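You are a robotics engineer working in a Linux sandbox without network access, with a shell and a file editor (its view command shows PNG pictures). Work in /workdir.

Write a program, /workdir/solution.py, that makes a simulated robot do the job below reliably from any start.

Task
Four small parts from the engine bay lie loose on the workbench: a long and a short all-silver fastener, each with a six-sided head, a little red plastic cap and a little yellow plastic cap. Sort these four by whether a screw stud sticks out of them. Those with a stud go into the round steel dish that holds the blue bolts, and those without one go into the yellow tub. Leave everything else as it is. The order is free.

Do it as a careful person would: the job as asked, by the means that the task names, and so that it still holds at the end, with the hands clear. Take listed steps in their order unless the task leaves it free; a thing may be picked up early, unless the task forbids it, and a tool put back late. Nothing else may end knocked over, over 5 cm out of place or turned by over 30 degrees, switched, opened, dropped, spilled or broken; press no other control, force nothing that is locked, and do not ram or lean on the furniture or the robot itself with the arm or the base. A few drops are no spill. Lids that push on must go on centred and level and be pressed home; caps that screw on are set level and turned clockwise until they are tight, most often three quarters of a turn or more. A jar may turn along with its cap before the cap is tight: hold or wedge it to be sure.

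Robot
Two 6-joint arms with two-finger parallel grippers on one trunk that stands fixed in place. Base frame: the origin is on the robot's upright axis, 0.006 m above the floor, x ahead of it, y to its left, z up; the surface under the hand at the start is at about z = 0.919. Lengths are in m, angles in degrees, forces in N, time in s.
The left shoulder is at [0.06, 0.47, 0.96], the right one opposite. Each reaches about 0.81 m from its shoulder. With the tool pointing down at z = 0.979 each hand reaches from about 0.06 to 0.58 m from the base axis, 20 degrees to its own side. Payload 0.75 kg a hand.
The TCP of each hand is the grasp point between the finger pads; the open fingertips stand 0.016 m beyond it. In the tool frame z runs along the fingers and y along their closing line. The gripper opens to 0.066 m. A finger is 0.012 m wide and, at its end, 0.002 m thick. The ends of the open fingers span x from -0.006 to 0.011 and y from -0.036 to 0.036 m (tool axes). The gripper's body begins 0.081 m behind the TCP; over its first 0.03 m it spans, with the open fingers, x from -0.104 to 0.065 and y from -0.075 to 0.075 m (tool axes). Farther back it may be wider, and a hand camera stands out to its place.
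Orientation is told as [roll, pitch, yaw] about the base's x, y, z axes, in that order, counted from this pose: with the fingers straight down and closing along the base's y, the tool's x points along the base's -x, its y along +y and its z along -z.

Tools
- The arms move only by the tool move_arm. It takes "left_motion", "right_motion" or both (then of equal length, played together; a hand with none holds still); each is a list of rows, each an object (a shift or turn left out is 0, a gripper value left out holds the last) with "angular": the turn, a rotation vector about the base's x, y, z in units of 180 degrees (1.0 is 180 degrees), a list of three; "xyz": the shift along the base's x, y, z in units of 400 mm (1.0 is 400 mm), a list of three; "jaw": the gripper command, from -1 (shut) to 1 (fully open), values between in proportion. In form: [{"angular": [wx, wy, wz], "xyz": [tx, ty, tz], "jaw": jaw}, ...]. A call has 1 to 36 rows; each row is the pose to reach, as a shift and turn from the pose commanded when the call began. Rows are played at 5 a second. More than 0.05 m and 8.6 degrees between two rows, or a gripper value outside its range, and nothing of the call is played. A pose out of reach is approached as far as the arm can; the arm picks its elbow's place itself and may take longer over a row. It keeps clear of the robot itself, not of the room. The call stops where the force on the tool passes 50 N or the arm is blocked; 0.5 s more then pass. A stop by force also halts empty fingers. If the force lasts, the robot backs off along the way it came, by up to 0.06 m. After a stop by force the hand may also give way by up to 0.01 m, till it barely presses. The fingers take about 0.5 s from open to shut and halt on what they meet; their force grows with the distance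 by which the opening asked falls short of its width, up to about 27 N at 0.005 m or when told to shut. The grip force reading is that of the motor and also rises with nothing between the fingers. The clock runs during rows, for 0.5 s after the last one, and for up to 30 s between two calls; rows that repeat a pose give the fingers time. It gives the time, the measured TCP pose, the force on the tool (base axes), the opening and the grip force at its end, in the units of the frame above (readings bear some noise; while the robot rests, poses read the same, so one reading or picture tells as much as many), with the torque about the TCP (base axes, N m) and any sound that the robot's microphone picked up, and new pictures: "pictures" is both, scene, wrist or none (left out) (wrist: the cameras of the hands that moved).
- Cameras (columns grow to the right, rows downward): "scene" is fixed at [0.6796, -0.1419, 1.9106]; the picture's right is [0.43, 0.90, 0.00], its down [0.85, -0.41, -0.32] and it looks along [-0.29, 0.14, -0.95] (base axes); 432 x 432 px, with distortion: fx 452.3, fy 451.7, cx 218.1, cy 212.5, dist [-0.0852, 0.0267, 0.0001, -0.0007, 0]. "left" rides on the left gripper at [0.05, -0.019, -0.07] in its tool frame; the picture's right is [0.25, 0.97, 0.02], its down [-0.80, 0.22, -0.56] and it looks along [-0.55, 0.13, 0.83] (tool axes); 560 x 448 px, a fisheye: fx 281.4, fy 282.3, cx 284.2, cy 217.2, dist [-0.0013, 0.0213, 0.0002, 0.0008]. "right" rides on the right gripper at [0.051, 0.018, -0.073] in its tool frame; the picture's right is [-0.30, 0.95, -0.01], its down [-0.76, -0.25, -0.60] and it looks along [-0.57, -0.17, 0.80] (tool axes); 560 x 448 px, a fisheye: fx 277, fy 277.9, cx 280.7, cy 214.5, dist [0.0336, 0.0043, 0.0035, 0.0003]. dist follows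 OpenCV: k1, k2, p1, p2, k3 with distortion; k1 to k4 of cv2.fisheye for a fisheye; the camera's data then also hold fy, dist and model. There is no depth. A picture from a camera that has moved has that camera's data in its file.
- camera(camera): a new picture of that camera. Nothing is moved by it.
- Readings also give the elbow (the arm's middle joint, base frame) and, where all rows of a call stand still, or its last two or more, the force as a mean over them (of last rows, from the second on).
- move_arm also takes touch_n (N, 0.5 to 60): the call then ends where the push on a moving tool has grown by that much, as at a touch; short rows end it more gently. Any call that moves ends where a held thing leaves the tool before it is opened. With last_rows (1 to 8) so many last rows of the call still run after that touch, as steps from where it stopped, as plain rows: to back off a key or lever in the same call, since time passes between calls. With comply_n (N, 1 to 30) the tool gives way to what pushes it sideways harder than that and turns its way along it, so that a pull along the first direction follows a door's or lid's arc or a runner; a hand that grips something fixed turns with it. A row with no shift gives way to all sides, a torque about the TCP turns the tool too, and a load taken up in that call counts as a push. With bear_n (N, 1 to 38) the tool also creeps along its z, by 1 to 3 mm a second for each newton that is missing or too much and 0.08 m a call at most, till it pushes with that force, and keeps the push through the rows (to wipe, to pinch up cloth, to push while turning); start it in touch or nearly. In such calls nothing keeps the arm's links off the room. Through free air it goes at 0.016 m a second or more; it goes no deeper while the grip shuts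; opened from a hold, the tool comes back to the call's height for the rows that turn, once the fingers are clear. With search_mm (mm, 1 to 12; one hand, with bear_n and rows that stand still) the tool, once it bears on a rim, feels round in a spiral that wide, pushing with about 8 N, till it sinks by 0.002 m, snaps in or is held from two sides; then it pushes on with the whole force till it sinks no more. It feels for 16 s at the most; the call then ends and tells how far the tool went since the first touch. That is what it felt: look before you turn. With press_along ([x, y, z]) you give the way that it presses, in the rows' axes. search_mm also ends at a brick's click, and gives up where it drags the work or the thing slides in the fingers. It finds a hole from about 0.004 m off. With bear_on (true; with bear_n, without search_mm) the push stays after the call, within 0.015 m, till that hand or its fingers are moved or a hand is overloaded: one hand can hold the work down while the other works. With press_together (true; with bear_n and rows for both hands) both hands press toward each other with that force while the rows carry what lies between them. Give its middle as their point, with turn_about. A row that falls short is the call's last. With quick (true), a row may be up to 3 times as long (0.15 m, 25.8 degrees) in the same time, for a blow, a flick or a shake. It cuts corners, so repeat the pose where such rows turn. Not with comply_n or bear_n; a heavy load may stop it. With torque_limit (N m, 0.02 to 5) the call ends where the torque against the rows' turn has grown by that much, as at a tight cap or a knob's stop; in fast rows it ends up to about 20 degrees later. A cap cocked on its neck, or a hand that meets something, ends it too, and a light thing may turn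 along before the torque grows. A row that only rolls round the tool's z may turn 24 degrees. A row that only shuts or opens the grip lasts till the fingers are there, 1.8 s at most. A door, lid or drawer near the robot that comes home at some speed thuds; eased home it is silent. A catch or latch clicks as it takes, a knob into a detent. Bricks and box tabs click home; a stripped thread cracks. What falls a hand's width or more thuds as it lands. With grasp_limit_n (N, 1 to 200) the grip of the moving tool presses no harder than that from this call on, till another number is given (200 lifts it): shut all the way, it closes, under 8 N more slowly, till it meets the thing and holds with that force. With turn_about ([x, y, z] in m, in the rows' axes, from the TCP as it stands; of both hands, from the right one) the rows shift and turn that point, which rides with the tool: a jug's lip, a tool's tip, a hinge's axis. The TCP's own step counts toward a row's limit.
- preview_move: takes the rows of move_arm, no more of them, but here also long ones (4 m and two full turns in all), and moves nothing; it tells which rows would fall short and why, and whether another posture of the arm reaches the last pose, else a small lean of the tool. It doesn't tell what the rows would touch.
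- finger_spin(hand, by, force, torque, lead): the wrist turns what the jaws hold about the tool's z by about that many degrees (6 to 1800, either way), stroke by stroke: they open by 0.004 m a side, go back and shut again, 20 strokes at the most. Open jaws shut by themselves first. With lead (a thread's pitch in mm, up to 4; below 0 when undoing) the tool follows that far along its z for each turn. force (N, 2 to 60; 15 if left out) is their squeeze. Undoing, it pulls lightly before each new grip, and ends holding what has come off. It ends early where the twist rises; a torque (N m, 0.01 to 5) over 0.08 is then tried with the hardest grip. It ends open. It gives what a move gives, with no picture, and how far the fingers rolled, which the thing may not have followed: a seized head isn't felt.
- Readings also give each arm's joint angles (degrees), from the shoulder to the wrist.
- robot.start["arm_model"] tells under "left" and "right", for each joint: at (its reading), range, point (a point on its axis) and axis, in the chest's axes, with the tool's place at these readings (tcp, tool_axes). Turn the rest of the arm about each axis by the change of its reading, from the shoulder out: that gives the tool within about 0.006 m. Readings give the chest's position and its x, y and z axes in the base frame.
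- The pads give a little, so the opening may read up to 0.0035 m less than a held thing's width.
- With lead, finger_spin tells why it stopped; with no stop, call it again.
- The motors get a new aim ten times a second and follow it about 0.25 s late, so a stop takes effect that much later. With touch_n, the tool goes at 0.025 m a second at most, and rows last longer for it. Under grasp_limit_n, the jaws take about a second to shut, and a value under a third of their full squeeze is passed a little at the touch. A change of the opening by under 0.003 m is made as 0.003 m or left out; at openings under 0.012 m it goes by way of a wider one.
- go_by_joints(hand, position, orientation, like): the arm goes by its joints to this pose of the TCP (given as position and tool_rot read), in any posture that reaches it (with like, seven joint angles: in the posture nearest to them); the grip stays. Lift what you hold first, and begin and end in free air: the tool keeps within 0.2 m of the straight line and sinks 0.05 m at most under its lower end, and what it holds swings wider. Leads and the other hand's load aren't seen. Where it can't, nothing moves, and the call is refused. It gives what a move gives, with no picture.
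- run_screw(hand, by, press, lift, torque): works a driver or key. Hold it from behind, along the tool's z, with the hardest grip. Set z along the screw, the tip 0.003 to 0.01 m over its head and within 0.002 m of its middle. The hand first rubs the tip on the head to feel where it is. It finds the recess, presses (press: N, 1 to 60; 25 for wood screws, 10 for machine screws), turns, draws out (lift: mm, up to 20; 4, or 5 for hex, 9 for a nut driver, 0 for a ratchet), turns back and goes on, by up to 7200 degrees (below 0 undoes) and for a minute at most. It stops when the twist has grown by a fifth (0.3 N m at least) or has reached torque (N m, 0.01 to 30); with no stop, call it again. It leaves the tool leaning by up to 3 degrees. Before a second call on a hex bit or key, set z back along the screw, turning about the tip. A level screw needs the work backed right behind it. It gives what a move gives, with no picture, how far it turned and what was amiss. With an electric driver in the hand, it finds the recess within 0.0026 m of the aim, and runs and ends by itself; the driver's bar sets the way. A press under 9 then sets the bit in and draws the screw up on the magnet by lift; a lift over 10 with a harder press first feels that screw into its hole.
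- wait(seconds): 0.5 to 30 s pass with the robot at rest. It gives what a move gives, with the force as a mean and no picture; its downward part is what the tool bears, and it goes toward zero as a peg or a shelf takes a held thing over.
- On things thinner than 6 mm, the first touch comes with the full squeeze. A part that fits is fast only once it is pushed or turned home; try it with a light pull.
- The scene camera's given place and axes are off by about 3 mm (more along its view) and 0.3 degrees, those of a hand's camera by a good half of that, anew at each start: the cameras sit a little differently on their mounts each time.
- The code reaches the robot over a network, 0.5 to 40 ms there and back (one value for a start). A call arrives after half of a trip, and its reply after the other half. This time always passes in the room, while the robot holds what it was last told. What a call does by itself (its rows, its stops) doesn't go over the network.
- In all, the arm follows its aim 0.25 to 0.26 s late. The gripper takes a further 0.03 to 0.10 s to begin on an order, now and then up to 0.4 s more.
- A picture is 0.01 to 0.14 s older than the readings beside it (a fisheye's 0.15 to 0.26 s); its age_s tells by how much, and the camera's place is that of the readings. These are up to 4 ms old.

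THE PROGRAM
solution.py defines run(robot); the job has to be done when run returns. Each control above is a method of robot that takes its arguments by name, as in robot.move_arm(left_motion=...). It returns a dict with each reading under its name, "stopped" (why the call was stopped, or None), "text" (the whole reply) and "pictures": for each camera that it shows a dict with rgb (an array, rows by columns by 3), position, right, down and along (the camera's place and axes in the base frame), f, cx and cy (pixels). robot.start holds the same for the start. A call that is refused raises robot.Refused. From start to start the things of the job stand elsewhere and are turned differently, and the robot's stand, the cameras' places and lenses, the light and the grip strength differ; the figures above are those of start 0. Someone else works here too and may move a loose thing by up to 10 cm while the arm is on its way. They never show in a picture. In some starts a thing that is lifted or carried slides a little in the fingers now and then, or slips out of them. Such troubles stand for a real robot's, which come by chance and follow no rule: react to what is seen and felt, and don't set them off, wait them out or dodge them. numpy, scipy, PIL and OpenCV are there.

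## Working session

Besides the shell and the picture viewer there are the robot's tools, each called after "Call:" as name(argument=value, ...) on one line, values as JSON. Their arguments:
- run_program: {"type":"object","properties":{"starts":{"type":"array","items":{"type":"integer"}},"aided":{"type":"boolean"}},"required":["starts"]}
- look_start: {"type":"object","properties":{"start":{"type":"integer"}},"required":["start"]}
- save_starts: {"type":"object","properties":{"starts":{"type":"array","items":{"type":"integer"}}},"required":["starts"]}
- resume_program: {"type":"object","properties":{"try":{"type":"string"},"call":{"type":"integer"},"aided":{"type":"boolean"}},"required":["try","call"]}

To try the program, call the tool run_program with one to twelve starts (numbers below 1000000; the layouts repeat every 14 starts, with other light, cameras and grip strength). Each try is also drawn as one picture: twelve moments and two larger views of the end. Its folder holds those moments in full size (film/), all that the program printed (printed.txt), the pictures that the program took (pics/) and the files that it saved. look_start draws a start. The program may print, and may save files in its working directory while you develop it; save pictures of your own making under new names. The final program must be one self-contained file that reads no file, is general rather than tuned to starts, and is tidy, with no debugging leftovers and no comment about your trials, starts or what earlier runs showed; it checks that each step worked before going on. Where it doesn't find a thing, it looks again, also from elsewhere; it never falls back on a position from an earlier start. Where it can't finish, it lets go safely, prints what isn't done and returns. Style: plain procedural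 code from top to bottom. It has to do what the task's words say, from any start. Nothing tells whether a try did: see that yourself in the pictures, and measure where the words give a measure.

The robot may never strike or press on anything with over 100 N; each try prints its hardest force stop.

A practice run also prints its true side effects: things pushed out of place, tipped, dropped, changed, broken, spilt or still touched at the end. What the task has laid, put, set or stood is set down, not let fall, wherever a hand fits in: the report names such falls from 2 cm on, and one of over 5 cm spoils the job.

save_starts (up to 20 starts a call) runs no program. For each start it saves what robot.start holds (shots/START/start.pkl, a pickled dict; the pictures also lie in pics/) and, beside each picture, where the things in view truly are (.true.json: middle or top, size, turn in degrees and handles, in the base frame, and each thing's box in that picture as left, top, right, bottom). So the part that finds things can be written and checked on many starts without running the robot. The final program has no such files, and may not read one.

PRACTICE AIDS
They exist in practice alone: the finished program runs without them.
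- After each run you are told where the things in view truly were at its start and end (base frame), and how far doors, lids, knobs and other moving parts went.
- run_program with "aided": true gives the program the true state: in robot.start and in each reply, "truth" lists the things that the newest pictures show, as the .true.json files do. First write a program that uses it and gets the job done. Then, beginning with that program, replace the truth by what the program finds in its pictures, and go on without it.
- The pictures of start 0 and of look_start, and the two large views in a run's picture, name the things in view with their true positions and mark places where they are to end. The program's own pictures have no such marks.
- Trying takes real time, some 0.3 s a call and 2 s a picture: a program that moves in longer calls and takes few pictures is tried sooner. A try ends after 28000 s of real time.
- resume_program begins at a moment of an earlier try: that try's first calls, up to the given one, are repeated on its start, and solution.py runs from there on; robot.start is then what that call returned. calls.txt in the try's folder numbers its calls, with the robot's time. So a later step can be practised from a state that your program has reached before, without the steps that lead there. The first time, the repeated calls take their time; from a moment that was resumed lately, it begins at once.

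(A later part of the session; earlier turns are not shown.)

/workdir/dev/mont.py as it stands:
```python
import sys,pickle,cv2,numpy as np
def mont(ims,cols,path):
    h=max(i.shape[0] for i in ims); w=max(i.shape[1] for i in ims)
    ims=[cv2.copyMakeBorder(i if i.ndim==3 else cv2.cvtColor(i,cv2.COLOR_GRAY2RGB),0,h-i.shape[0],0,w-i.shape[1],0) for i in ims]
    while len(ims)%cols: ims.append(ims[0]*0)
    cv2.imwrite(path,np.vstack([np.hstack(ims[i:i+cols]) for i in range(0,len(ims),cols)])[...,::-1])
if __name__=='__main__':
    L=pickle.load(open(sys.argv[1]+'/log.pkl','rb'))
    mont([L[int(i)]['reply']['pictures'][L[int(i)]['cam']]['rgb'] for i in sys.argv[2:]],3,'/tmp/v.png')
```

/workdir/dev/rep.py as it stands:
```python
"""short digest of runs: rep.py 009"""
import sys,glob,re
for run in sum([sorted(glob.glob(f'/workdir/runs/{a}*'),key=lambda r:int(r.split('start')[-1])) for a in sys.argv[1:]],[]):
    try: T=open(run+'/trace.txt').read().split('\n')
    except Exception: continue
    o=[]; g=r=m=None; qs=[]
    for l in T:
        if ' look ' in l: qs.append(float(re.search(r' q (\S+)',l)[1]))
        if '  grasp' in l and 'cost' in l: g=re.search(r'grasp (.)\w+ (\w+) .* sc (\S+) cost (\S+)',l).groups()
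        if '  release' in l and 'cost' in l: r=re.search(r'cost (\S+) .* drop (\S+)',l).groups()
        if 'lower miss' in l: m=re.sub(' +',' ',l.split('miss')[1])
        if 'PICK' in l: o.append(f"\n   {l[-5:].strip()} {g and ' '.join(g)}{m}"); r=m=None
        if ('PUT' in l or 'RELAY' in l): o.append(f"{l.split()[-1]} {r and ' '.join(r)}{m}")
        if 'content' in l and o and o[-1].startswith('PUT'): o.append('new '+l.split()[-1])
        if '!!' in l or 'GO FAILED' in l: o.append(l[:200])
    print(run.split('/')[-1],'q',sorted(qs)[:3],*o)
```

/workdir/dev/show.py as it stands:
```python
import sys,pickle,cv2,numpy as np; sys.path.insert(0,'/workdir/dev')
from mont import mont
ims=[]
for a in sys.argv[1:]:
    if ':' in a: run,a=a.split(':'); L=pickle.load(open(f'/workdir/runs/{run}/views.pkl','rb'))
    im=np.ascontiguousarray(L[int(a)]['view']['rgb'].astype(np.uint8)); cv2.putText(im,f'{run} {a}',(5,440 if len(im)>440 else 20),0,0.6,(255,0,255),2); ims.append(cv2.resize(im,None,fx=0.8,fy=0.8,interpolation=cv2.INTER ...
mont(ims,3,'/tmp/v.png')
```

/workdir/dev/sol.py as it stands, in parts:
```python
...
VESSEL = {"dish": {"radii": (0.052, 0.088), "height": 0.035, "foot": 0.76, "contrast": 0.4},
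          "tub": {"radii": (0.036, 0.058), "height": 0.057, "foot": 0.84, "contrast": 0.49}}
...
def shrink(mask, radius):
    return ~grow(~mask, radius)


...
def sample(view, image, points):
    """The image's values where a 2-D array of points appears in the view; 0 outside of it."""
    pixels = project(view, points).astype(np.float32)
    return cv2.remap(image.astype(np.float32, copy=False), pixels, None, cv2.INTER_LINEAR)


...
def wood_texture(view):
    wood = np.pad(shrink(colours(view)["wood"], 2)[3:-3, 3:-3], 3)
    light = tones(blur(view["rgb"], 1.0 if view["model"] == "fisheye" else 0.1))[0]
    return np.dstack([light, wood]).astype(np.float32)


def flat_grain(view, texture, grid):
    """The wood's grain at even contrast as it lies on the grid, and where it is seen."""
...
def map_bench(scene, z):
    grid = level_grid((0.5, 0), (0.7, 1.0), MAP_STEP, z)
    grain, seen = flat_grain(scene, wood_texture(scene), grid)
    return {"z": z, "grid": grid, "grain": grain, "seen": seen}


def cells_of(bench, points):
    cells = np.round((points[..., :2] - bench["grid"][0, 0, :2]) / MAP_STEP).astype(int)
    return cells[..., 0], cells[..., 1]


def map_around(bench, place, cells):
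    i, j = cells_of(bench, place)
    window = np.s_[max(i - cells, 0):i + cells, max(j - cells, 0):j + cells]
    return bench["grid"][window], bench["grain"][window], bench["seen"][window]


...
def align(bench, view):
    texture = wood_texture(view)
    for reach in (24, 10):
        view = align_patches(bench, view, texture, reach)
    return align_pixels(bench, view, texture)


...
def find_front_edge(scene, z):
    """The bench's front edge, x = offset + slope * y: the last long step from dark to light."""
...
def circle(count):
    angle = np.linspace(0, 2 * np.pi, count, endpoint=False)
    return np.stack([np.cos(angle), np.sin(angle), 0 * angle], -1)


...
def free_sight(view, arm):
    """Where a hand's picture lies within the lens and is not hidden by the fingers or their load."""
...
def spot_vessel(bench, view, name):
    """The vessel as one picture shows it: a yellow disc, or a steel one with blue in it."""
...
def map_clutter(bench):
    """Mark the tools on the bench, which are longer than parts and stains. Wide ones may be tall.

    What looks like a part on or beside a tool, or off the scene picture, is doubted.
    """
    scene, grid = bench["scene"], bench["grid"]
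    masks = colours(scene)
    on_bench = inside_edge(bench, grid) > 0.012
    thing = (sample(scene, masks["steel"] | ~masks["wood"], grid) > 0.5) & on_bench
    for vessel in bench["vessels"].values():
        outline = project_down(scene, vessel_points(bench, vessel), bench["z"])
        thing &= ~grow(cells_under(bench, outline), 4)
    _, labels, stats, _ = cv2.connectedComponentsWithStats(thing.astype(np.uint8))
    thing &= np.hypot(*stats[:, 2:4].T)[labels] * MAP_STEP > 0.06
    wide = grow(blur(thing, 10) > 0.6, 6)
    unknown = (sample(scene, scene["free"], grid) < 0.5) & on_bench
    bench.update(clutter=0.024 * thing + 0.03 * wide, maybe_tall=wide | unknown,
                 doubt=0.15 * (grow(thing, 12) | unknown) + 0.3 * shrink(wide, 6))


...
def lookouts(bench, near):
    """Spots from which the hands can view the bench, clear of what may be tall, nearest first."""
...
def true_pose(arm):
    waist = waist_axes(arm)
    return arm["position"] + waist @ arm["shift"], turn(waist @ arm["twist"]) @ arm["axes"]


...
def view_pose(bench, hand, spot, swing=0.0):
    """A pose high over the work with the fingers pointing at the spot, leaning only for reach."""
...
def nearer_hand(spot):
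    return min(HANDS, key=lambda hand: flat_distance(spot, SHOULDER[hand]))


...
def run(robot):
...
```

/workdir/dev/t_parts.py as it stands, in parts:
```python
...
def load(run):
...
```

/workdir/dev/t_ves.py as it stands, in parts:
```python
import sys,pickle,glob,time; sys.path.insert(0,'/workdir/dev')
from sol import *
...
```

Call:
run_program(starts=[18,19,10,11,12,6,13], aided=true)

```text
start 18: the program ran to its end; ended at 323 s after 238 calls; force stops 0; side effects: none; picture: runs/009_start18/film.png
truly, at the start (base frame, m): long flange bolt middle [0.399, 0.052, 0.94], turned 178.0 degrees; steel bolt dish middle [0.536, 0.091, 0.951], turned 119.0 degrees; flange bolt middle [0.519, -0.1, 0.938], turned 138.0 degrees; red blanking cap middle [0.396, -0.259, 0.942], turned 172.0 degrees; yellow bolt tub middle [0.49, -0.263, 0.961], turned -23.0 degrees; yellow blanking cap middle [0.611, -0.049, 0.941], turned 55.0 degrees; blue wing bolt middle [0.504, 0.071, 0.945], turned 119.0 degrees; blue wing bolt middle [0.528, 0.079, 0.945], turned 119.0 degrees; blue wing bolt middle [0.548, 0.095, 0.945], turned 119.0 degrees
truly, at the end (base frame, m): long flange bolt middle [0.512, 0.123, 0.945], turned 171.0 degrees; steel bolt dish middle [0.536, 0.091, 0.951], turned 119.0 degrees; flange bolt middle [0.489, 0.08, 0.943], turned -107.0 degrees; red blanking cap middle [0.477, -0.28, 0.946], turned -171.0 degrees; yellow bolt tub middle [0.49, -0.263, 0.961], turned -23.0 degrees; yellow blanking cap middle [0.501, -0.259, 0.945], turned 50.0 degrees
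truly, parts that move: relay tester key slides from 0 (shut) to 2 (open) mm: -0 at the start, -0 to -0 on the way, -0 at the end; fuse tester key slides from 0 (shut) to 2 (open) mm: -0 at the start, -0 to -0 on the way, -0 at the end; middle workbench drawer slides from 0 (shut) to 607 (open) mm: 0 at the start, 0 to 0 on the way, 0 at the end; test pen key slides from 0 (shut) to 2 (open) mm: -0 at the start, -0 to -0 on the way, -0 at the end
Both caps are in the tub.
Both bolts are in the dish.
calls 238 looks 47 clock 323.4 picks ++++ relays 0 stops 0

start 19: the program ran to its end; ended at 649 s after 413 calls; force stops 0; side effects: none; picture: runs/009_start19/film.png
truly, at the start (base frame, m): long flange bolt middle [0.509, -0.042, 0.922], turned 59.0 degrees; steel bolt dish middle [0.527, 0.133, 0.933], turned 119.0 degrees; flange bolt middle [0.644, -0.184, 0.92], turned 8.0 degrees; red blanking cap middle [0.338, -0.191, 0.923], turned 165.0 degrees; yellow bolt tub middle [0.542, -0.248, 0.943], turned 170.0 degrees; yellow blanking cap middle [0.375, -0.093, 0.922], turned 41.0 degrees; brake fluid test pen middle [0.635, -0.07, 0.925], turned -55.0 degrees; blue wing bolt middle [0.495, 0.114, 0.926], turned 119.0 degrees; new blue fifteen amp fuse middle [0.647, 0.345, 0.931], turned -76.0 degrees; fifteen amp spare fuse holder middle [0.647, 0.345, 0.921], turned -76.0 degrees; new air filter middle [0.686, 0.535, 0.946], turned 92.0 degrees; blue wing bolt middle [0.519, 0.122, 0.926], turned 119.0 degrees
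truly, at the end (base frame, m): long flange bolt middle [0.507, 0.103, 0.926], turned 82.0 degrees; steel bolt dish middle [0.527, 0.133, 0.933], turned 119.0 degrees; flange bolt middle [0.493, 0.104, 0.924], turned 42.0 degrees; red blanking cap middle [0.536, -0.236, 0.927], turned -121.0 degrees; yellow bolt tub middle [0.543, -0.248, 0.943], turned 170.0 degrees; yellow blanking cap middle [0.548, -0.264, 0.926], turned 95.0 degrees
truly, parts that move: fuse tester key slides from 0 (shut) to 2 (open) mm: -0 at the start, -0 to -0 on the way, -0 at the end; relay tester key slides from 0 (shut) to 2 (open) mm: -0 at the start, -0 to -0 on the way, -0 at the end; test pen key slides from 0 (shut) to 2 (open) mm: -0 at the start, -0 to -0 on the way, -0 at the end; middle workbench drawer slides from 0 (shut) to 602 (open) mm: 0 at the start, 0 to 0 on the way, 0 at the end; bath start key slides from 0 (shut) to 2 (open) mm: -0 at the start, -0 to -0 on the way, -0 at the end; charger dial turns from -60 (shut) to 60 (open) degrees: -60 at the start, -60 to -60 on the way, -60 at the end; left workbench drawer slides from 0 (shut) to 602 (open) mm: 0 at the start, 0 to 0 on the way, 0 at the end; left air box clip turns from 0 (shut) to 70 (open) degrees: 0 at the start, 0 to 0 on the way, 0 at the end
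Both caps are in the tub.
Both bolts are in the dish.
calls 413 looks 91 clock 649.1 picks ++++ relays 0 stops 0

start 10: the program ran to its end; ended at 318 s after 218 calls; force stops 0; side effects: none; picture: runs/009_start10/film.png
truly, at the start (base frame, m): long flange bolt middle [0.434, 0.034, 0.919], turned 0.0 degrees; steel bolt dish middle [0.408, 0.257, 0.929], turned 64.0 degrees; flange bolt middle [0.502, 0.039, 0.917], turned 93.0 degrees; red blanking cap middle [0.387, -0.081, 0.92], turned -40.0 degrees; yellow bolt tub middle [0.476, -0.267, 0.943], turned -57.0 degrees; yellow blanking cap middle [0.35, 0.076, 0.919], turned 69.0 degrees; blue wing bolt middle [0.375, 0.271, 0.923], turned 64.0 degrees; blue wing bolt middle [0.395, 0.257, 0.923], turned 64.0 degrees; blue wing bolt middle [0.418, 0.25, 0.923], turned 64.0 degrees; blue wing bolt middle [0.438, 0.236, 0.923], turned 64.0 degrees; brake fluid test pen middle [0.644, 0.062, 0.923], turned -88.0 degrees
truly, at the end (base frame, m): long flange bolt middle [0.451, 0.256, 0.923], turned -75.0 degrees; steel bolt dish middle [0.408, 0.257, 0.929], turned 64.0 degrees; flange bolt middle [0.417, 0.295, 0.921], turned 118.0 degrees; red blanking cap middle [0.471, -0.286, 0.924], turned -9.0 degrees; yellow bolt tub middle [0.476, -0.267, 0.943], turned -57.0 degrees; yellow blanking cap middle [0.48, -0.254, 0.923], turned 80.0 degrees; blue wing bolt middle [0.375, 0.271, 0.923], turned 64.0 degrees; blue wing bolt middle [0.395, 0.257, 0.923], turned 64.0 degrees; blue wing bolt middle [0.418, 0.25, 0.923], turned 64.0 degrees; bench vice jaw middle [0.212, -0.822, 0.986], slid to 0.0 (shut 0.0, open 0.084); blue wing bolt middle [0.438, 0.236, 0.923], turned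 64.0 degrees; bench vice screw bar middle [0.133, -0.818, 0.961], turned to 0.0 degrees (shut 0.0, open 200.0)
truly, parts that move: bench vice jaw slides from 0 (shut) to 84 (open) mm: 0 at the start, 0 to 0 on the way, 0 at the end; fuse tester key slides from 0 (shut) to 2 (open) mm: -0 at the start, -0 to -0 on the way, -0 at the end; relay tester key slides from 0 (shut) to 2 (open) mm: -0 at the start, -0 to -0 on the way, -0 at the end; charger dial turns from -60 (shut) to 60 (open) degrees: -60 at the start, -60 to -60 on the way, -60 at the end; middle workbench drawer slides from 0 (shut) to 595 (open) mm: 0 at the start, 0 to 0 on the way, 0 at the end; test pen key slides from 0 (shut) to 2 (open) mm: -0 at the start, -0 to -0 on the way, -0 at the end; bench vice screw bar turns from 0 (shut) to 200 (open) degrees: 0 at the start, 0 to 0 on the way, 0 at the end
Both caps are in the tub.
Both bolts are in the dish.
calls 218 looks 37 clock 318.3 picks ++++ relays 0 stops 0

start 11: the program ran to its end; ended at 468 s after 325 calls; force stops 0; side effects: none; picture: runs/009_start11/film.png
truly, at the start (base frame, m): long flange bolt middle [0.49, -0.013, 0.908], turned -44.0 degrees; steel bolt dish middle [0.44, 0.165, 0.92], turned 144.0 degrees; flange bolt middle [0.582, -0.16, 0.907], turned 110.0 degrees; red blanking cap middle [0.336, -0.293, 0.909], turned -63.0 degrees; yellow bolt tub middle [0.542, -0.306, 0.93], turned -25.0 degrees; yellow blanking cap middle [0.422, -0.191, 0.908], turned -162.0 degrees; new blue fifteen amp fuse middle [0.581, 0.327, 0.918], turned -88.0 degrees; fifteen amp spare fuse holder middle [0.581, 0.327, 0.908], turned -88.0 degrees; new air filter middle [0.64, 0.51, 0.933], turned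 92.0 degrees; blue wing bolt middle [0.466, 0.19, 0.913], turned 144.0 degrees; blue wing bolt middle [0.449, 0.173, 0.913], turned 144.0 degrees; blue wing bolt middle [0.438, 0.152, 0.913], turned 144.0 degrees; black charger clamp middle [0.669, -0.249, 0.91], turned -87.0 degrees; brake fluid test pen middle [0.61, -0.08, 0.912], turned -66.0 degrees; blue wing bolt middle [0.421, 0.135, 0.913], turned 144.0 degrees; red charger clamp middle [0.652, -0.425, 0.91], turned -88.0 degrees
truly, at the end (base frame, m): long flange bolt middle [0.409, 0.185, 0.913], turned -49.0 degrees; steel bolt dish middle [0.434, 0.163, 0.92], turned 140.0 degrees; flange bolt middle [0.411, 0.16, 0.911], turned 78.0 degrees; red blanking cap middle [0.542, -0.321, 0.914], turned -8.0 degrees; yellow bolt tub middle [0.542, -0.305, 0.93], turned -24.0 degrees; yellow blanking cap middle [0.551, -0.287, 0.913], turned -124.0 degrees; blue wing bolt middle [0.462, 0.187, 0.913], turned 141.0 degrees; blue wing bolt middle [0.445, 0.171, 0.913], turned 141.0 degrees; new blue fifteen amp fuse middle [0.581, 0.327, 0.918], turned -88.0 degrees; blue wing bolt middle [0.434, 0.15, 0.913], turned 142.0 degrees; fifteen amp spare fuse holder middle [0.581, 0.327, 0.908], turned -88.0 degrees
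truly, parts that move: relay tester key slides from 0 (shut) to 2 (open) mm: -0 at the start, -0 to -0 on the way, -0 at the end; fuse tester key slides from 0 (shut) to 2 (open) mm: -0 at the start, -0 to -0 on the way, -0 at the end; test pen key slides from 0 (shut) to 2 (open) mm: -0 at the start, -0 to -0 on the way, -0 at the end; charger dial turns from -60 (shut) to 60 (open) degrees: -60 at the start, -60 to -60 on the way, -60 at the end; bath start key slides from 0 (shut) to 2 (open) mm: -0 at the start, -0 to -0 on the way, -0 at the end; middle workbench drawer slides from 0 (shut) to 588 (open) mm: 0 at the start, 0 to 0 on the way, 0 at the end
Both caps are in the tub.
Both bolts are in the dish.
calls 325 looks 62 clock 467.9 picks +++++ relays 1 stops 0

start 12: the program ran to its end; ended at 405 s after 263 calls; force stops 0; side effects: none; picture: runs/009_start12/film.png
truly, at the start (base frame, m): long flange bolt middle [0.453, 0.085, 0.923], turned 81.0 degrees; steel bolt dish middle [0.476, -0.327, 0.935], turned 107.0 degrees; flange bolt middle [0.343, -0.07, 0.922], turned 121.0 degrees; red blanking cap middle [0.402, -0.173, 0.925], turned -16.0 degrees; yellow bolt tub middle [0.5, 0.238, 0.947], turned -170.0 degrees; yellow blanking cap middle [0.428, -0.129, 0.924], turned 39.0 degrees; blue wing bolt middle [0.443, -0.339, 0.928], turned 107.0 degrees; blue wing bolt middle [0.466, -0.336, 0.928], turned 107.0 degrees; blue wing bolt middle [0.487, -0.325, 0.928], turned 107.0 degrees; blue wing bolt middle [0.51, -0.323, 0.928], turned 107.0 degrees; brake fluid test pen middle [0.572, 0.01, 0.927], turned -58.0 degrees; red charger clamp middle [0.573, -0.433, 0.925], turned -93.0 degrees; new blue fifteen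 amp fuse middle [0.676, 0.395, 0.933], turned -87.0 degrees
truly, at the end (base frame, m): long flange bolt middle [0.497, -0.362, 0.928], turned 13.0 degrees; steel bolt dish middle [0.476, -0.327, 0.935], turned 107.0 degrees; flange bolt middle [0.468, -0.297, 0.926], turned -2.0 degrees; red blanking cap middle [0.517, 0.252, 0.929], turned -64.0 degrees; yellow bolt tub middle [0.501, 0.237, 0.947], turned -170.0 degrees; yellow blanking cap middle [0.494, 0.233, 0.931], turned 125.0 degrees; blue wing bolt middle [0.443, -0.339, 0.928], turned 107.0 degrees; blue wing bolt middle [0.466, -0.336, 0.928], turned 107.0 degrees; blue wing bolt middle [0.487, -0.325, 0.928], turned 107.0 degrees; blue wing bolt middle [0.51, -0.323, 0.928], turned 107.0 degrees; red charger clamp middle [0.573, -0.433, 0.925], turned -93.0 degrees
truly, parts that move: middle workbench drawer slides from 0 (shut) to 606 (open) mm: 0 at the start, 0 to 0 on the way, 0 at the end; charger dial turns from -60 (shut) to 60 (open) degrees: -60 at the start, -60 to -60 on the way, -60 at the end; fuse tester key slides from 0 (shut) to 2 (open) mm: -0 at the start, -0 to -0 on the way, -0 at the end; relay tester key slides from 0 (shut) to 2 (open) mm: -0 at the start, -0 to -0 on the way, -0 at the end; left workbench drawer slides from 0 (shut) to 606 (open) mm: 0 at the start, 0 to 0 on the way, 0 at the end; test pen key slides from 0 (shut) to 2 (open) mm: -0 at the start, -0 to -0 on the way, -0 at the end
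Both caps are in the tub.
Both bolts are in the dish.
calls 263 looks 44 clock 405.1 picks +++++ relays 1 stops 0

start 6: the program ran to its end; ended at 254 s after 201 calls; force stops 0; side effects: none; picture: runs/009_start6/film.png
truly, at the start (base frame, m): long flange bolt middle [0.522, -0.315, 0.93], turned -26.0 degrees; steel bolt dish middle [0.459, -0.1, 0.941], turned 151.0 degrees; flange bolt middle [0.667, -0.335, 0.928], turned -67.0 degrees; red blanking cap middle [0.394, -0.261, 0.931], turned 95.0 degrees; yellow bolt tub middle [0.473, -0.494, 0.951], turned 55.0 degrees; yellow blanking cap middle [0.613, -0.317, 0.93], turned -3.0 degrees; blue wing bolt middle [0.443, -0.133, 0.934], turned 151.0 degrees; new air filter middle [0.672, 0.461, 0.955], turned -85.0 degrees
truly, at the end (base frame, m): long flange bolt middle [0.455, -0.056, 0.934], turned 23.0 degrees; steel bolt dish middle [0.459, -0.1, 0.941], turned 151.0 degrees; flange bolt middle [0.424, -0.081, 0.932], turned 80.0 degrees; red blanking cap middle [0.452, -0.495, 0.935], turned 65.0 degrees; yellow bolt tub middle [0.473, -0.494, 0.951], turned 55.0 degrees; yellow blanking cap middle [0.489, -0.493, 0.934], turned -18.0 degrees
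truly, parts that move: relay tester key slides from 0 (shut) to 2 (open) mm: -0 at the start, -0 to -0 on the way, -0 at the end; middle workbench drawer slides from 0 (shut) to 610 (open) mm: 0 at the start, 0 to 0 on the way, 0 at the end; fuse tester key slides from 0 (shut) to 2 (open) mm: -0 at the start, -0 to -0 on the way, -0 at the end; charger dial turns from -60 (shut) to 60 (open) degrees: -60 at the start, -60 to -60 on the way, -60 at the end; test pen key slides from 0 (shut) to 2 (open) mm: -0 at the start, -0 to -0 on the way, -0 at the end
Both caps are in the tub.
Both bolts are in the dish.
calls 201 looks 35 clock 253.6 picks ++++ relays 0 stops 0

start 13: the program ran to its end; ended at 305 s after 216 calls; force stops 0; side effects: none; picture: runs/009_start13/film.png
truly, at the start (base frame, m): long flange bolt middle [0.525, 0.106, 0.892], turned -52.0 degrees; steel bolt dish middle [0.384, 0.137, 0.904], turned -87.0 degrees; flange bolt middle [0.578, -0.044, 0.891], turned 35.0 degrees; red blanking cap middle [0.404, 0.027, 0.894], turned 71.0 degrees; yellow bolt tub middle [0.508, -0.165, 0.917], turned 63.0 degrees; yellow blanking cap middle [0.513, 0.007, 0.893], turned -71.0 degrees; blue wing bolt middle [0.349, 0.141, 0.897], turned -87.0 degrees; blue wing bolt middle [0.373, 0.138, 0.897], turned -87.0 degrees; blue wing bolt middle [0.396, 0.144, 0.897], turned -87.0 degrees; blue wing bolt middle [0.419, 0.141, 0.897], turned -87.0 degrees
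truly, at the end (base frame, m): long flange bolt middle [0.389, 0.101, 0.897], turned -31.0 degrees; steel bolt dish middle [0.382, 0.136, 0.904], turned -89.0 degrees; flange bolt middle [0.345, 0.117, 0.895], turned 51.0 degrees; red blanking cap middle [0.506, -0.151, 0.898], turned 83.0 degrees; yellow bolt tub middle [0.508, -0.165, 0.917], turned 63.0 degrees; yellow blanking cap middle [0.532, -0.183, 0.897], turned 30.0 degrees; bench vice jaw middle [0.281, -0.829, 0.958], slid to 0.0 (shut 0.0, open 0.082); bench vice screw bar middle [0.204, -0.824, 0.934], turned to 0.0 degrees (shut 0.0, open 200.0); blue wing bolt middle [0.348, 0.142, 0.897], turned -88.0 degrees; blue wing bolt middle [0.371, 0.138, 0.897], turned -89.0 degrees; blue wing bolt middle [0.394, 0.143, 0.897], turned -88.0 degrees; blue wing bolt middle [0.417, 0.139, 0.897], turned -88.0 degrees
truly, parts that move: bench vice jaw slides from 0 (shut) to 82 (open) mm: 0 at the start, 0 to 0 on the way, 0 at the end; bench vice screw bar turns from 0 (shut) to 200 (open) degrees: 0 at the start, 0 to 0 on the way, 0 at the end; relay tester key slides from 0 (shut) to 2 (open) mm: -0 at the start, -0 to -0 on the way, -0 at the end; middle workbench drawer slides from 0 (shut) to 582 (open) mm: 0 at the start, 0 to 0 on the way, 0 at the end; test pen key slides from 0 (shut) to 2 (open) mm: -0 at the start, -0 to -0 on the way, -0 at the end; charger dial turns from -60 (shut) to 60 (open) degrees: -60 at the start, -60 to -60 on the way, -60 at the end; fuse tester key slides from 0 (shut) to 2 (open) mm: -0 at the start, -0 to -0 on the way, -0 at the end
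Both caps are in the tub.
Both bolts are in the dish.
calls 216 looks 34 clock 304.5 picks ++++ relays 0 stops 0
```

```bash
cd /workdir && python dev/rep.py 009
```

```text
009_start6 q [0.57, 0.7, 0.72] 
   True r cap 0.99 0.00 [-1.5 0.3 -0.6] PUT 3.84 7.2 [0. 0.8 0.2] new 774 
   True r cap 0.97 0.15 [ 0.1 0.7 -4.7] PUT 4.02 6.9 [ 0.9 0.1 -0.3] new 266 
   True r bolt 0.83 1.44 [0.1 0.3 1.4] PUT 1.09 1.9 [-0. 0.4 -0.8] new 247 
   True r bolt 0.88 0.08 [-0.2 0.8 0.7] PUT 3.88 8.5 [0.1 0.3 0.6] new 669
009_start10 q [0.66, 0.67, 0.69] 
   True r cap 0.96 0.27 [-1.3 0.1 -2.3] PUT 1.61 0.9 [ 0.2 -0.7 -0.7] new 553 
   True r cap 0.98 0.00 [ 0.3 -1. 0.2] PUT 2.43 2.4 [-0.3 1.1 -0.1] new 809 
   True l bolt 0.86 0.52 [ 1.7 -0.4 0.3] PUT 0.56 1.1 [ 1.3 0.4 -1.1] new 159 
   True l bolt 0.82 0.19 [ 0.4 -0.1 2.2] PUT 2.27 3.7 [ 0.4 -0.1 -0.1] new 536
009_start11 q [0.4, 0.59, 0.72] 
   True r cap 0.99 0.00 [-0.7 -1.6 -2.5] PUT 2.02 2.8 [-0.4 0.6 -0.3] new 576 
   True r cap 0.98 0.00 [-1.2 0.8 -0.2] PUT NoneNone RELAY 0.38 1.1 [ 0.7 0.1 -2. ] 
   True r cap 0.98 0.02 [ 1. 0.2 -0.7] PUT 4.14 7.1 [-0.9 0.1 0.1] new 708 
   True l bolt 0.82 0.43 [ 1. 0.2 -0.7] PUT 1.65 3.2 [ 0.6 0.2 -0.5] new 468 
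   True r bolt 0.83 1.48 [-0.1 0.4 0.3] PUT 7.43 19.0 [-0.9 0. -4.6] new 305
009_start12 q [0.73, 0.73, 0.73] 
   True l cap 0.94 0.84 [-0.2 -1.1 -0.4] PUT 2.83 5.1 [-0.2 0.4 0.6] new 515 
   True r cap 0.98 0.00 [ 0.8 -1.9 -3. ] PUT NoneNone RELAY 0.86 2.4 [-0.1 -0.2 0.1] 
   True l cap 0.98 0.07 [-0.4 0.1 0.5] PUT 4.03 7.2 [-0.3 0.5 -0.1] new 763 
   True r bolt 0.86 0.19 [-0.4 -0.9 -1.4] PUT 0.84 -0.0 [ 0.3 -0.6 0.1] new 396 
   True r bolt 0.83 0.86 [-1.3 -3.8 0.6] PUT 3.20 6.6 [0.3 0.4 0.4] new 705
009_start13 q [0.59, 0.66, 0.67] 
   True r cap 0.97 0.15 [-1. -0. -1.1] PUT 3.01 5.0 [-0.1 -0.2 -0.5] new 857 
   True r cap 0.96 0.43 [ 0. -0.1 0.6] PUT 4.43 8.0 [0.1 0.1 0.4] new 666 
   True l bolt 0.87 0.03 [ 0.1 -0.4 0.4] PUT 1.28 0.4 [-0.3 0.1 0.4] new 595 
   True r bolt 0.85 3.15 [-0.9 1.1 -0.9] PUT 4.65 10.7 [-0.1 0.1 -0.7] new 314
009_start18 q [0.21, 0.35, 0.4] 
   True r cap 0.94 1.06 [-1.1 0.7 -0.6] PUT 1.92 2.8 [-0. -1.1 0.4] new 261 
   True r cap 0.99 0.00 [-0.3 0.5 0.3] PUT 2.35 2.3 [-0.2 -0.1 0.2] new 829 
   True r bolt 0.89 1.40 [ 0. 0. -3.8] PUT 6.56 16.0 [-0.6 -0.1 -2.7] new 501 
   True l bolt 0.87 0.28 [0.7 1.3 0. ] PUT 1.98 1.8 [-0.7 -0.1 -0. ] new 556
009_start19 q [0.1, 0.12, 0.14] 
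   True r cap 0.98 0.00 [-1. 0.3 -1.5] PUT 2.36 2.2 [-1. 1.3 0.4] new 320 
   True r cap 0.98 0.00 [-0.3 0.5 0.2] PUT 3.71 5.6 [ 0.3 0. -5.3] new 1032 
   True r bolt 0.84 0.29 [ 0.6 -0.2 0.5] PUT 10.57 28.0 [-0.7 -1. 9.3] new 411 
   True r bolt 0.85 13.43 [ 1.1 -0.9 1. ] PUT 9.25 23.8 [-0.3 0.4 -3.1] new 320
```

```bash
cd /workdir && grep -v "    move" runs/009_start11/trace.txt | grep -B12 -m1 RELAY | cut -c1-250 | head -9; echo; grep -h " look .* q 0\.[0-4]" runs/009_start{11,18}/trace.txt | cut -c1-130; echo;  grep " look \|SEARCH" runs/009_start19/trace.txt | sed 's/shift.*//' | cut -c15- | tail -62 | awk '{printf "%s | ", $0}' | tr -s ' ' ; grep "known" runs/009_start19/trace.txt | grep -o "bolt \[ 6[0-9. -]*\][^']*" | uniq | head -30
```

```text
[ 207.9 #131] PICK True
[ 211.6 #134]   TRUTH moved red blanking cap [0.336, -0.293, 0.909] -> [0.581, -0.213, 1.013] tilt 21
[ 211.6 #134] look 30 right at [ 586.3 -212.3  125.5] q 0.77 shift [8.3 1.  1.1] twist [-3.8 -0.2  1.6] gap 0.0249 {'dish': '[447.7 165.6]', 'tub': '[ 625.3 -198.3]'} 0.6s
[ 211.6 #134]   known ['bolt [487.6  -2.5] yaw 315 size 38.0 sc 0.83', 'bolt [291.9 -38.8] yaw 267 size 42.0 sc 0.60', 'bolt [ 588.3 -159.9] yaw 114 size 20.0 sc 0.74', 'bolt [ 646.4 -138.9] yaw 90 size 24.0 sc 0.64', 'bolt [ 301.1 -391.7] yaw 93 siz
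[ 211.6 #134] PUT
[ 211.6 #134]   release right cost 0.38 [60. -6.  0.] spot [342.   0. 905.] drop 1.1 0.0s
[ 217.5 #138]   TRUTH moved red blanking cap [0.581, -0.213, 1.013] -> [0.339, -0.003, 0.989] tilt 6
[ 217.5 #138] look 31 right at [347.1   2.5 102. ] q 0.74 shift [ 9.  -4.6  0.6] twist [-3.2  0.2  1.5] gap 0.0249 {'dish': '[447.7 165.6]', 'tub': '[ 625.3 -198.3]'} 0.5s
[ 217.5 #138]   known ['bolt [487.6  -2.5] yaw 315 size 38.0 sc 0.83', 'bolt [291.9 -38.8] yaw 267 size 42.0 sc 0.60', 'bolt [ 588.3 -159.9] yaw 114 size 20.0 sc 0.74', 'bolt [ 646.4 -138.9] yaw 90 size 24.0 sc 0.64', 'bolt [ 301.1 -391.7] yaw 93 siz

[ 415.1 #290] look 54 right at [417.9 142.3 106.9] q 0.40 shift [ 8.9 -1.   2.1] twist [-4.   0.2  1.7] gap 0.0123 {'dish': '[448.
[  41.4 #19] look 5 right at [544.7 -91.4 115.5] q 0.46 shift [ 4.4  6.4 12.4] twist [-2.  -0.6 -2.1] gap 0.066 {'dish': '[536.1  
[  44.9 #23] look 6 right at [591.7 -66.2 105.5] q 0.35 shift [ 4.4  6.4 12.4] twist [-2.  -0.6 -2.1] gap 0.066 {'dish': '[536.1  
[ 113.7 #76] look 16 left at [439.9  47.2 124.3] q 0.49 shift [ 9.1 -3.4 11. ] twist [ 4.3 -0.5 -1.3] gap 0.066 {'dish': '[535.6  
[ 117.1 #79] look 17 left at [520.5 112.2 108.6] q 0.48 shift [ 7.3 -6.4 11.8] twist [ 4.4 -0.6 -1.7] gap 0.066 {'dish': '[535.6  
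[ 206.1 #154] look 30 right at [470.1  14.4 131.9] q 0.40 shift [ 6.   2.5 15.8] twist [-3.  -1.2 -2.3] gap 0.0135 {'dish': '[535.
[ 210.3 #159] look 31 right at [498.7  65.4 106.6] q 0.21 shift [ 6.   2.5 15.8] twist [-3.  -1.2 -2.3] gap 0.0135 {'dish': '[535.

look 31 left at [632.1 122.1 120.4] q 0.75 | look 32 right at [ 416.9 -318.4 134.5] q 0.87 | look 33 right at [ 596.5 -350.5 131.8] q 0.78 | look 34 right at [ 655.3 -319.7 133.9] q 0.76 | look 35 left at [373. 209.8 130.7] q 0.73 | look 36 left at [473.2 270. 126.5] q 0.74 | look 37 left at [565.5 312.2 122.8] q 0.54 | look 38 left at [374.8 318.6 123.6] q 0.84 | look 39 left at [490.5 380.6 127.5] q 0.80 | look 40 left at [632.4 377.7 124.8] q 0.20 | look 41 left at [588.7 445.5 108.2] q 0.49 | look 42 left at [389.4 427.2 131.2] q 0.88 | look 43 left at [482.3 492.1 132.7] q 0.63 | look 44 left at [501. 664.9 131.9] q 0.49 | look 45 left at [664.8 472.3 130.1] q 0.16 | look 46 left at [612.3 538.3 113.8] q 0.16 | look 47 left at [656.1 607.4 130.2] q 0.10 | SEARCH None | look 48 right at [500.8 -86.4 130.9] q 0.75 | look 49 left at [440.2 57.3 134.6] q 0.76 | look 50 right at [ 425.8 -105.6 131.2] q 0.76 | look 51 right at [564.4 -70.9 132.2] q 0.70 | look 52 right at [ 523.7 -178.2 130.7] q 0.74 | look 53 right at [ 584.8 -156.3 110.6] q 0.73 | look 54 left at [528.7 114.3 132.4] q 0.67 | look 55 right at [351.9 -26.1 133.8] q 0.66 | look 56 right at [ 437.9 -206.2 122.4] q 0.75 | look 57 right at [ 326.8 -194.4 127.1] q 0.76 | SEARCH cap [ 336.9 -193.5] yaw 0 size 14.2 sc 0.98 | look 58 right at [ 332.2 -193.5 123.6] q 0.73 | look 59 right at [ 539.1 -257.2 129.9] q 0.80 | look 60 right at [ 533.8 -243.2 108.9] q 0.71 | look 61 right at [ 539. -255.8 128.2] q 0.73 | SEARCH None | look 64 right at [473.3 -78.7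 130. ] q 0.79 | SEARCH bolt [505.7 -51.3] yaw 60 size 38.0 sc 0.89 | look 65 right at [473.4 -78.7 130. ] q 0.79 | look 66 right at [499.6 -64.2 103. ] q 0.71 | look 67 right at [469.2 43.7 133.2] q 0.60 | look 68 right at [493.9 89.2 107.8] q 0.51 | look 69 left at [505.9 141.5 132.8] q 0.74 | look 71 right at [ 598. -214.1 133.7] q 0.75 | SEARCH bolt [ 642.8 -188.8] yaw 6 size 22.0 sc 0.85 | look 72 right at [ 597.9 -213.9 133.8] q 0.76 | look 73 right at [ 614.3 -177.3 98. ] q 0.70 | look 74 right at [ 626.4 -207.8 113.1] q 0.74 | look 75 right at [463.4 51.4 136.9] q 0.62 | look 76 right at [500.8 85. 113.5] q 0.52 | look 77 left at [503.3 145.8 131.6] q 0.74 | look 79 left at [698.1 463. 128.9] q 0.16 | look 80 left at [316.6 422.1 133.5] q 0.69 | look 81 left at [691.7 563.9 128.6] q 0.16 | look 82 left at [668.6 542.8 129.4] q 0.14 | look 83 left at [645.9 533.7 119.4] q 0.12 | look 84 right at [ 569.7 -161.8 133.1] q 0.76 | look 85 right at [ 565. -179. 135.2] q 0.78 | look 86 left at [618.1 521.7 132.6] q 0.15 | look 87 left at [678.5 506.4 135.8] q 0.18 | look 88 left at [698.9 492.9 130.4] q 0.17 | look 89 left at [530.3 649.5 117. ] q 0.40 | look 90 right at [318.7 -80.2 132.2] q 0.69 | SEARCH None | bolt [ 642.5 -187.6] yaw 0 size 20.0 sc 0.80
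bolt [ 615.7 -128.2] yaw 66 size 34.0 sc 0.65
bolt [ 642.5 -187.6] yaw 0 size 20.0 sc 0.80
bolt [ 615.7 -128.2] yaw 66 size 34.0 sc 0.65
bolt [ 642.5 -187.6] yaw 0 size 20.0 sc 0.80
bolt [ 615.7 -128.2] yaw 66 size 34.0 sc 0.65
bolt [ 601.6 -163.3] yaw 84 size 32.0 sc 0.73
bolt [ 641.5 -188.5] yaw 3 size 24.0 sc 0.84
bolt [ 601.6 -163.3] yaw 84 size 32.0 sc 0.73
bolt [ 641.5 -188.5] yaw 3 size 24.0 sc 0.84
bolt [ 643.  -188.2] yaw 3 size 22.0 sc 0.83
bolt [ 617.  -131.2] yaw 75 size 36.0 sc 0.66
bolt [ 642.9 -189.3] yaw 9 size 22.0 sc 0.84
bolt [ 617.3 -131.1] yaw 84 size 38.0 sc 0.65
bolt [ 641.1 -188.5] yaw 6 size 24.0 sc 0.83
bolt [ 617.3 -131.1] yaw 84 size 38.0 sc 0.65
bolt [ 641.1 -188.5] yaw 6 size 24.0 sc 0.83
bolt [ 617.3 -131.1] yaw 84 size 38.0 sc 0.65
bolt [ 641.1 -188.5] yaw 6 size 24.0 sc 0.83
bolt [ 617.3 -131.1] yaw 84 size 38.0 sc 0.65
bolt [ 641.1 -188.5] yaw 6 size 24.0 sc 0.83
bolt [ 618.3 -133.1] yaw 78 size 40.0 sc 0.60
bolt [ 602.2 -168.1] yaw 87 size 34.0 sc 0.70
bolt [ 642.1 -188.4] yaw 3 size 22.0 sc 0.79
bolt [ 618.3 -133.1] yaw 78 size 40.0 sc 0.60
bolt [ 602.2 -168.1] yaw 87 size 34.0 sc 0.70
bolt [ 642.1 -188.4] yaw 3 size 22.0 sc 0.79
bolt [ 618.3 -133.1] yaw 78 size 40.0 sc 0.60
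bolt [ 602.2 -168.1] yaw 87 size 34.0 sc 0.70
bolt [ 641.2 -188.4] yaw 6 size 22.0 sc 0.77
```

```bash
cd /workdir && grep " look " runs/009_start11/trace.txt | sed 's/shift.*dish/dish/' | cut -c15- | awk '{k=$0; sub(/.*tub/,"",k); sub(/}.*/,"",k); print $2, k}' | tr -s ' ' | tr '\n' ' ' | cut -c1-900; echo; grep "known" runs/009_start19/trace.txt | grep -o "cap \[[^']*" | sort | uniq -c | sort -k1 -n -r | head -12; python - <<'EOF'
import pickle
for s in (18,19,11,10,12,13,6):
    L=pickle.load(open(f'runs/009_start{s}/views.pkl','rb')); T=L[0]['truth']; print(s,'z',round(L[0]['z'],4),T['steel bolt dish']['foot_top_z'][0])
EOF
python dev/show.py 009_start11:0 009_start19:0 009_start18:0 6 31 009_start19:82
```

```text
1 ': '[ 546. -302.]' 2 ': '[ 547.5 -304.5]' 3 ': '[ 548.3 -303.8]' 4 ': '[ 548.3 -303.8]' 5 ': '[ 548.3 -303.8]' 6 ': '[ 548.3 -303.8]' 7 ': '[ 548.3 -303.8]' 8 ': '[ 548.8 -302.3]' 9 ': '[ 548.8 -302.8]' 11 ': '[ 548.8 -302.8]' 12 ': '[ 548.8 -302.8]' 13 ': '[ 551.3 -306.8]' 14 ': '[ 551.3 -306.8]' 15 ': '[ 551.3 -306.8]' 16 ': '[ 551.3 -306.8]' 17 ': '[ 551.3 -306.8]' 18 ': '[ 551.3 -306.8]' 19 ': '[ 548.8 -304.3]' 20 ': '[ 548.8 -304.3]' 21 ': '[ 548.8 -304.3]' 22 ': '[ 549.8 -303.8]' 23 ': '[ 549.8 -303.8]' 24 ': '[ 549.8 -303.8]' 25 ': '[ 549.8 -303.8]' 26 ': '[ 552.8 -301.8]' 27 ': '[ 552.8 -301.8]' 28 ': '[ 552.8 -301.8]' 29 ': '[ 625.3 -198.3]' 30 ': '[ 625.3 -198.3]' 31 ': '[ 625.3 -198.3]' 32 ': '[ 625.3 -198.3]' 34 ': '[ 547. -303.5]' 35 ': '[ 547. -303.3]' 36 ': '[ 547. -303.3]' 37 ': '[ 547. -303.3]' 38 ': '[ 547. -303.8]' 39 ': '[ 547. -303.8]' 40 ': '[ 547. -303.8]' 43 ': 

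      9 cap [791.4 358. ] yaw 0 size 9.9 sc 0.70
      3 cap [787.9 359. ] yaw 0 size 9.0 sc 0.69
      1 cap [711.6  65.7] yaw 0 size 11.4 sc 0.69
      1 cap [497.2 666.9] yaw 0 size 9.1 sc 0.71
      1 cap [375.2 -96.4] yaw 0 size 13.1 sc 0.98
      1 cap [375.2 -96.3] yaw 0 size 13.2 sc 0.98
      1 cap [375.  -96.2] yaw 0 size 12.6 sc 0.99
      1 cap [ 337.9 -194. ] yaw 0 size 14.3 sc 0.98
      1 cap [ 336.9 -193.5] yaw 0 size 14.2 sc 0.98
      1 cap [ 331.7 -193. ] yaw 0 size 14.5 sc 0.96
18 z 0.9491 0.933
19 z 0.9124 0.914
11 z 0.905 0.902
10 z 0.9099 0.912
12 z 0.9207 0.916
13 z 0.8878 0.886
6 z 0.9159 0.922
```

View /tmp/v.png

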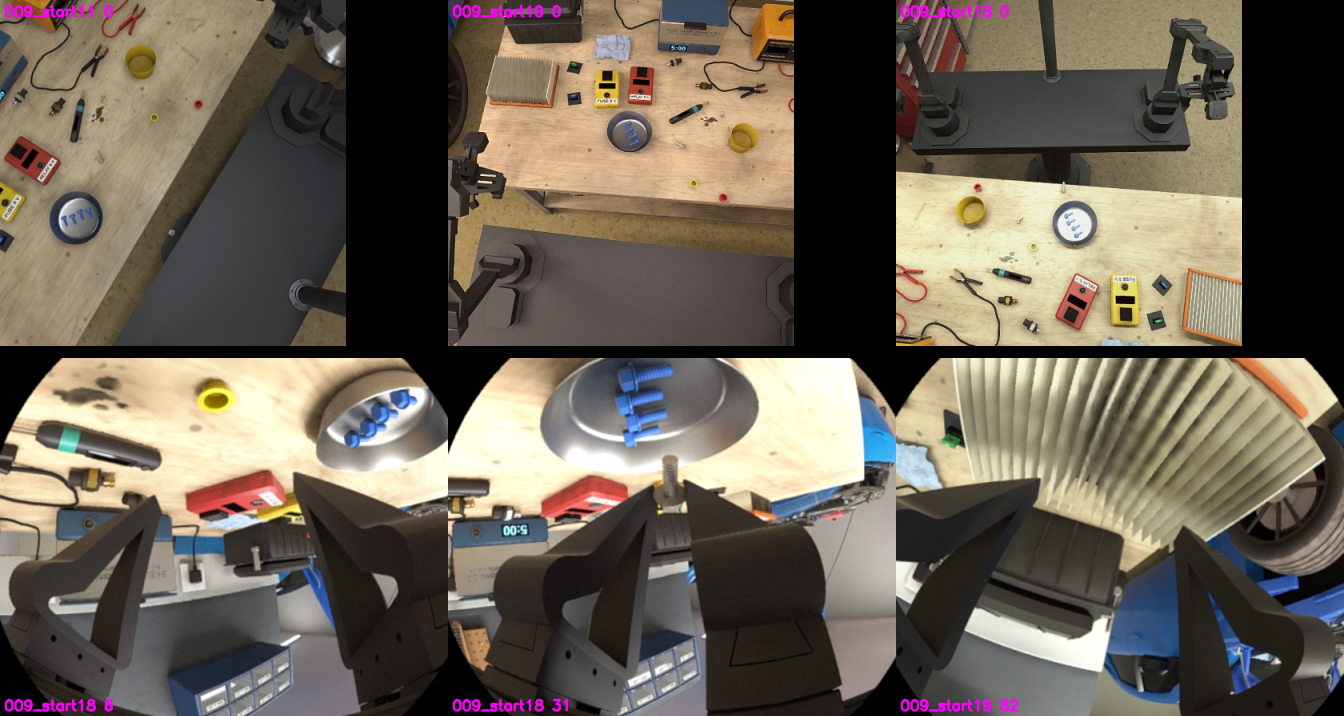

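```bash
cd /workdir && cat > dev/replay.py <<'EOF'
import sys,pickle,glob,os; sys.path.insert(0,'/workdir/dev')
from sol import *
from mont import mont
from multiprocessing import Pool
cv2.setNumThreads(1); np.set_printoptions(precision=2,suppress=True,linewidth=200)
def runs_of(*pats): return [r for a in pats for r in sorted(glob.glob(f'/workdir/runs/{a}'+('' if 'start' in a else '*'))) if os.path.exists(r+'/views.pkl')]
def tag(run): return run.split('/')[-1].replace('_start','/').lstrip('0')
def getview(l):
    v=dict(l['view'],rgb=l['view']['rgb'].astype(np.float32))
    if 'free' not in v:
        if 'arm' in l: p,R=true_pose(l['arm']); v['free']=free_sight(v,dict(position=p,axes=R,gap=l['arm']['gap'],grasp=None))
        else: v['free']=np.ones(v['rgb'].shape[:2],bool)
    return v
def load(run):
    L=pickle.load(open(run+'/views.pkl','rb')); sc=getview(L[0]); z=L[0]['z']
    b=map_bench(sc,z); b.update(edge=find_front_edge(sc,z),scene=sc,parts=[],failures=[]); b['vessels']={k:spot_vessel(b,sc,k) for k in VESSEL}; map_clutter(b)
    return b,L
EOF
cat > dev/t_clutter.py <<'EOF'
from replay import *
def one(run):
    b,L=load(run); im=sample(b['scene'],b['scene']['rgb'],b['grid']).astype(np.uint8)
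    for m,c in((b['clutter']>0,(0,255,0)),(b['maybe_tall'],(255,0,255))): im[m&~shrink(m,1)]=c
    for s in lookouts(b,(0.45,0)): cv2.circle(im,tuple(int(x) for x in cells_of(b,s)[::-1]),3,(0,0,255) if view_pose(b,nearer_hand(s),s) else (0,0,0),-1)
    im=im[190:520,130:-130].copy(); cv2.putText(im,tag(run),(5,20),0,0.6,(255,0,255),2); return im
if __name__=='__main__': mont(Pool(2).map(one,runs_of(*sys.argv[1:])),2,'/tmp/v.png')
EOF
OMP_NUM_THREADS=1 python dev/t_clutter.py 009_start19 009_start18 009_start11 009_start6 009_start12 008_start9
```

```text
(no output)
```

View /tmp/v.png

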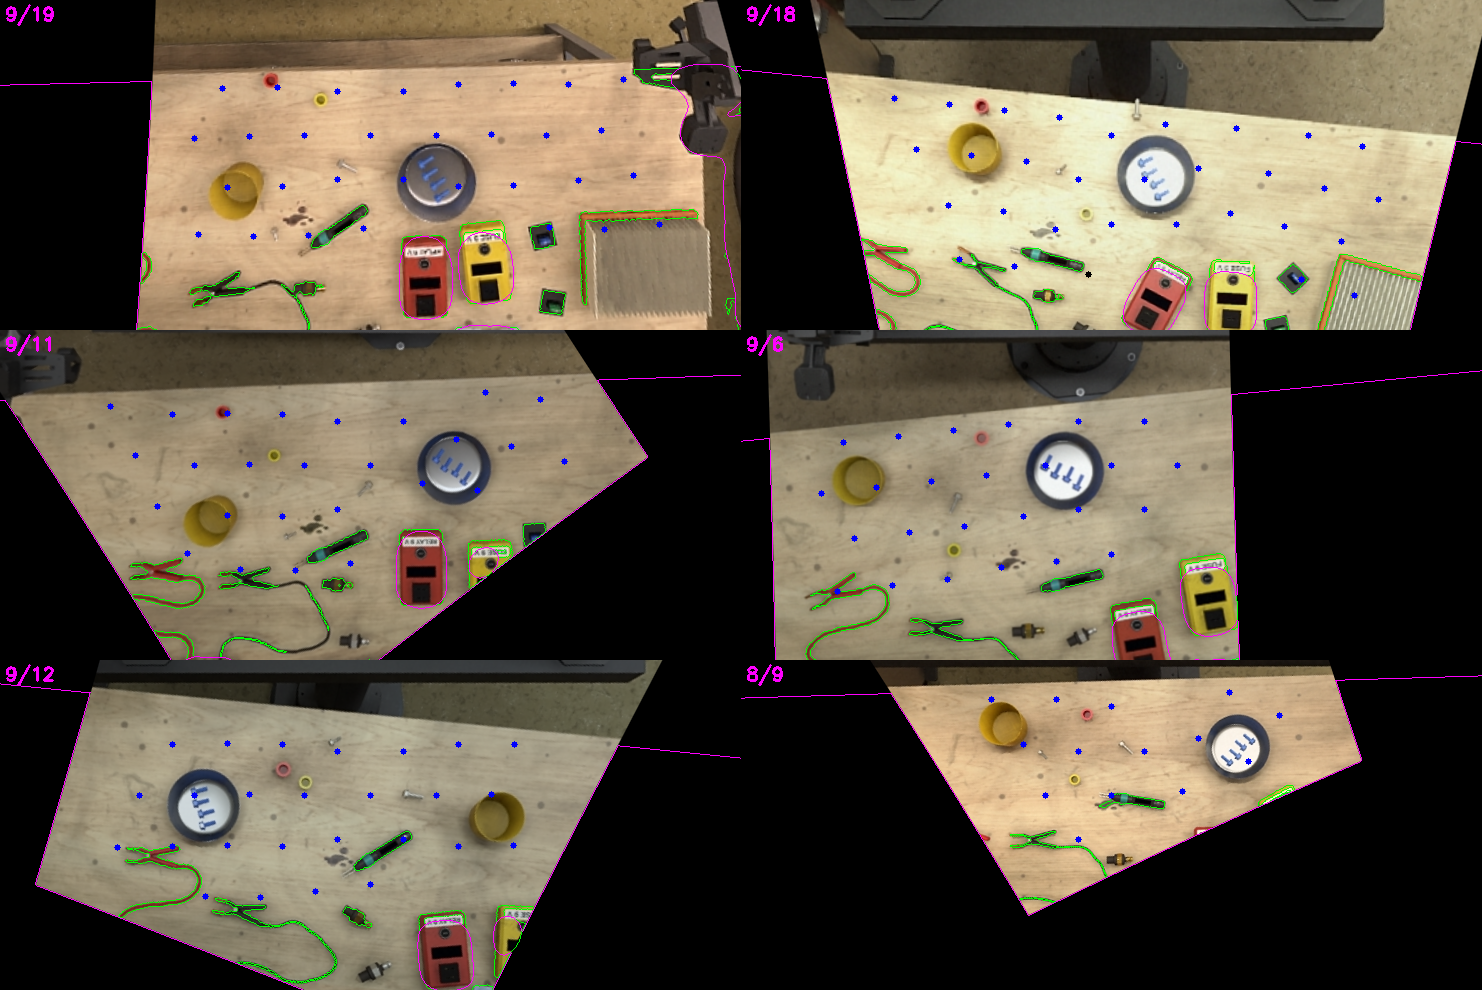

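```bash
cd /workdir && cat > /tmp/t.py <<'EOF'
import sys; sys.path.insert(0,'/workdir/dev')
from replay import *
b,L=load('/workdir/runs/009_start18'); ims=[]
for i in (2,5,6,17,31):
    v=getview(L[i]); g,m,k=map_around(b,v['position']+[0.08,0,0],130); gr,seen=flat_grain(v,wood_texture(v),g)
    print(i,(v['rgb']>253).mean((0,1)),align(b,v)[1])
    ims+=[sample(v,v['rgb'],g).astype(np.uint8),(np.clip(gr*90+128,0,255)*seen).astype(np.uint8),(np.clip(m*90+128,0,255)*k).astype(np.uint8)]
print((b['scene']['rgb']>253).mean((0,1)))
mont(ims[0::3]+ims[1::3]+ims[2::3],5,'/tmp/v.png')
EOF
OMP_NUM_THREADS=1 python /tmp/t.py; grep " look " runs/009_start18/trace.txt | grep -o "q 0...." | tr -d 'q\n'
```

```text
2 [0.08 0.04 0.  ] 0.8275106278909856
5 [0.24 0.17 0.03] 0.4688223546051487
6 [0.11 0.03 0.  ] 0.35216386981722847
17 [0.2  0.08 0.  ] 0.5151450078309016
31 [0.15 0.1  0.01] 0.18573720341240227
[0. 0. 0.]
 0.61  0.83  0.70  0.55  0.46  0.35  0.83  0.76  0.83  0.63  0.76  0.81  0.50  0.67  0.49  0.48  0.84  0.82  0.77  0.80  0.83  0.75  0.73  0.78  0.78  0.63  0.40  0.21  0.56  0.73  0.73  0.67  0.57  0.59  0.53  0.69  0.66  0.55  0.74  0.73  0.53 
```

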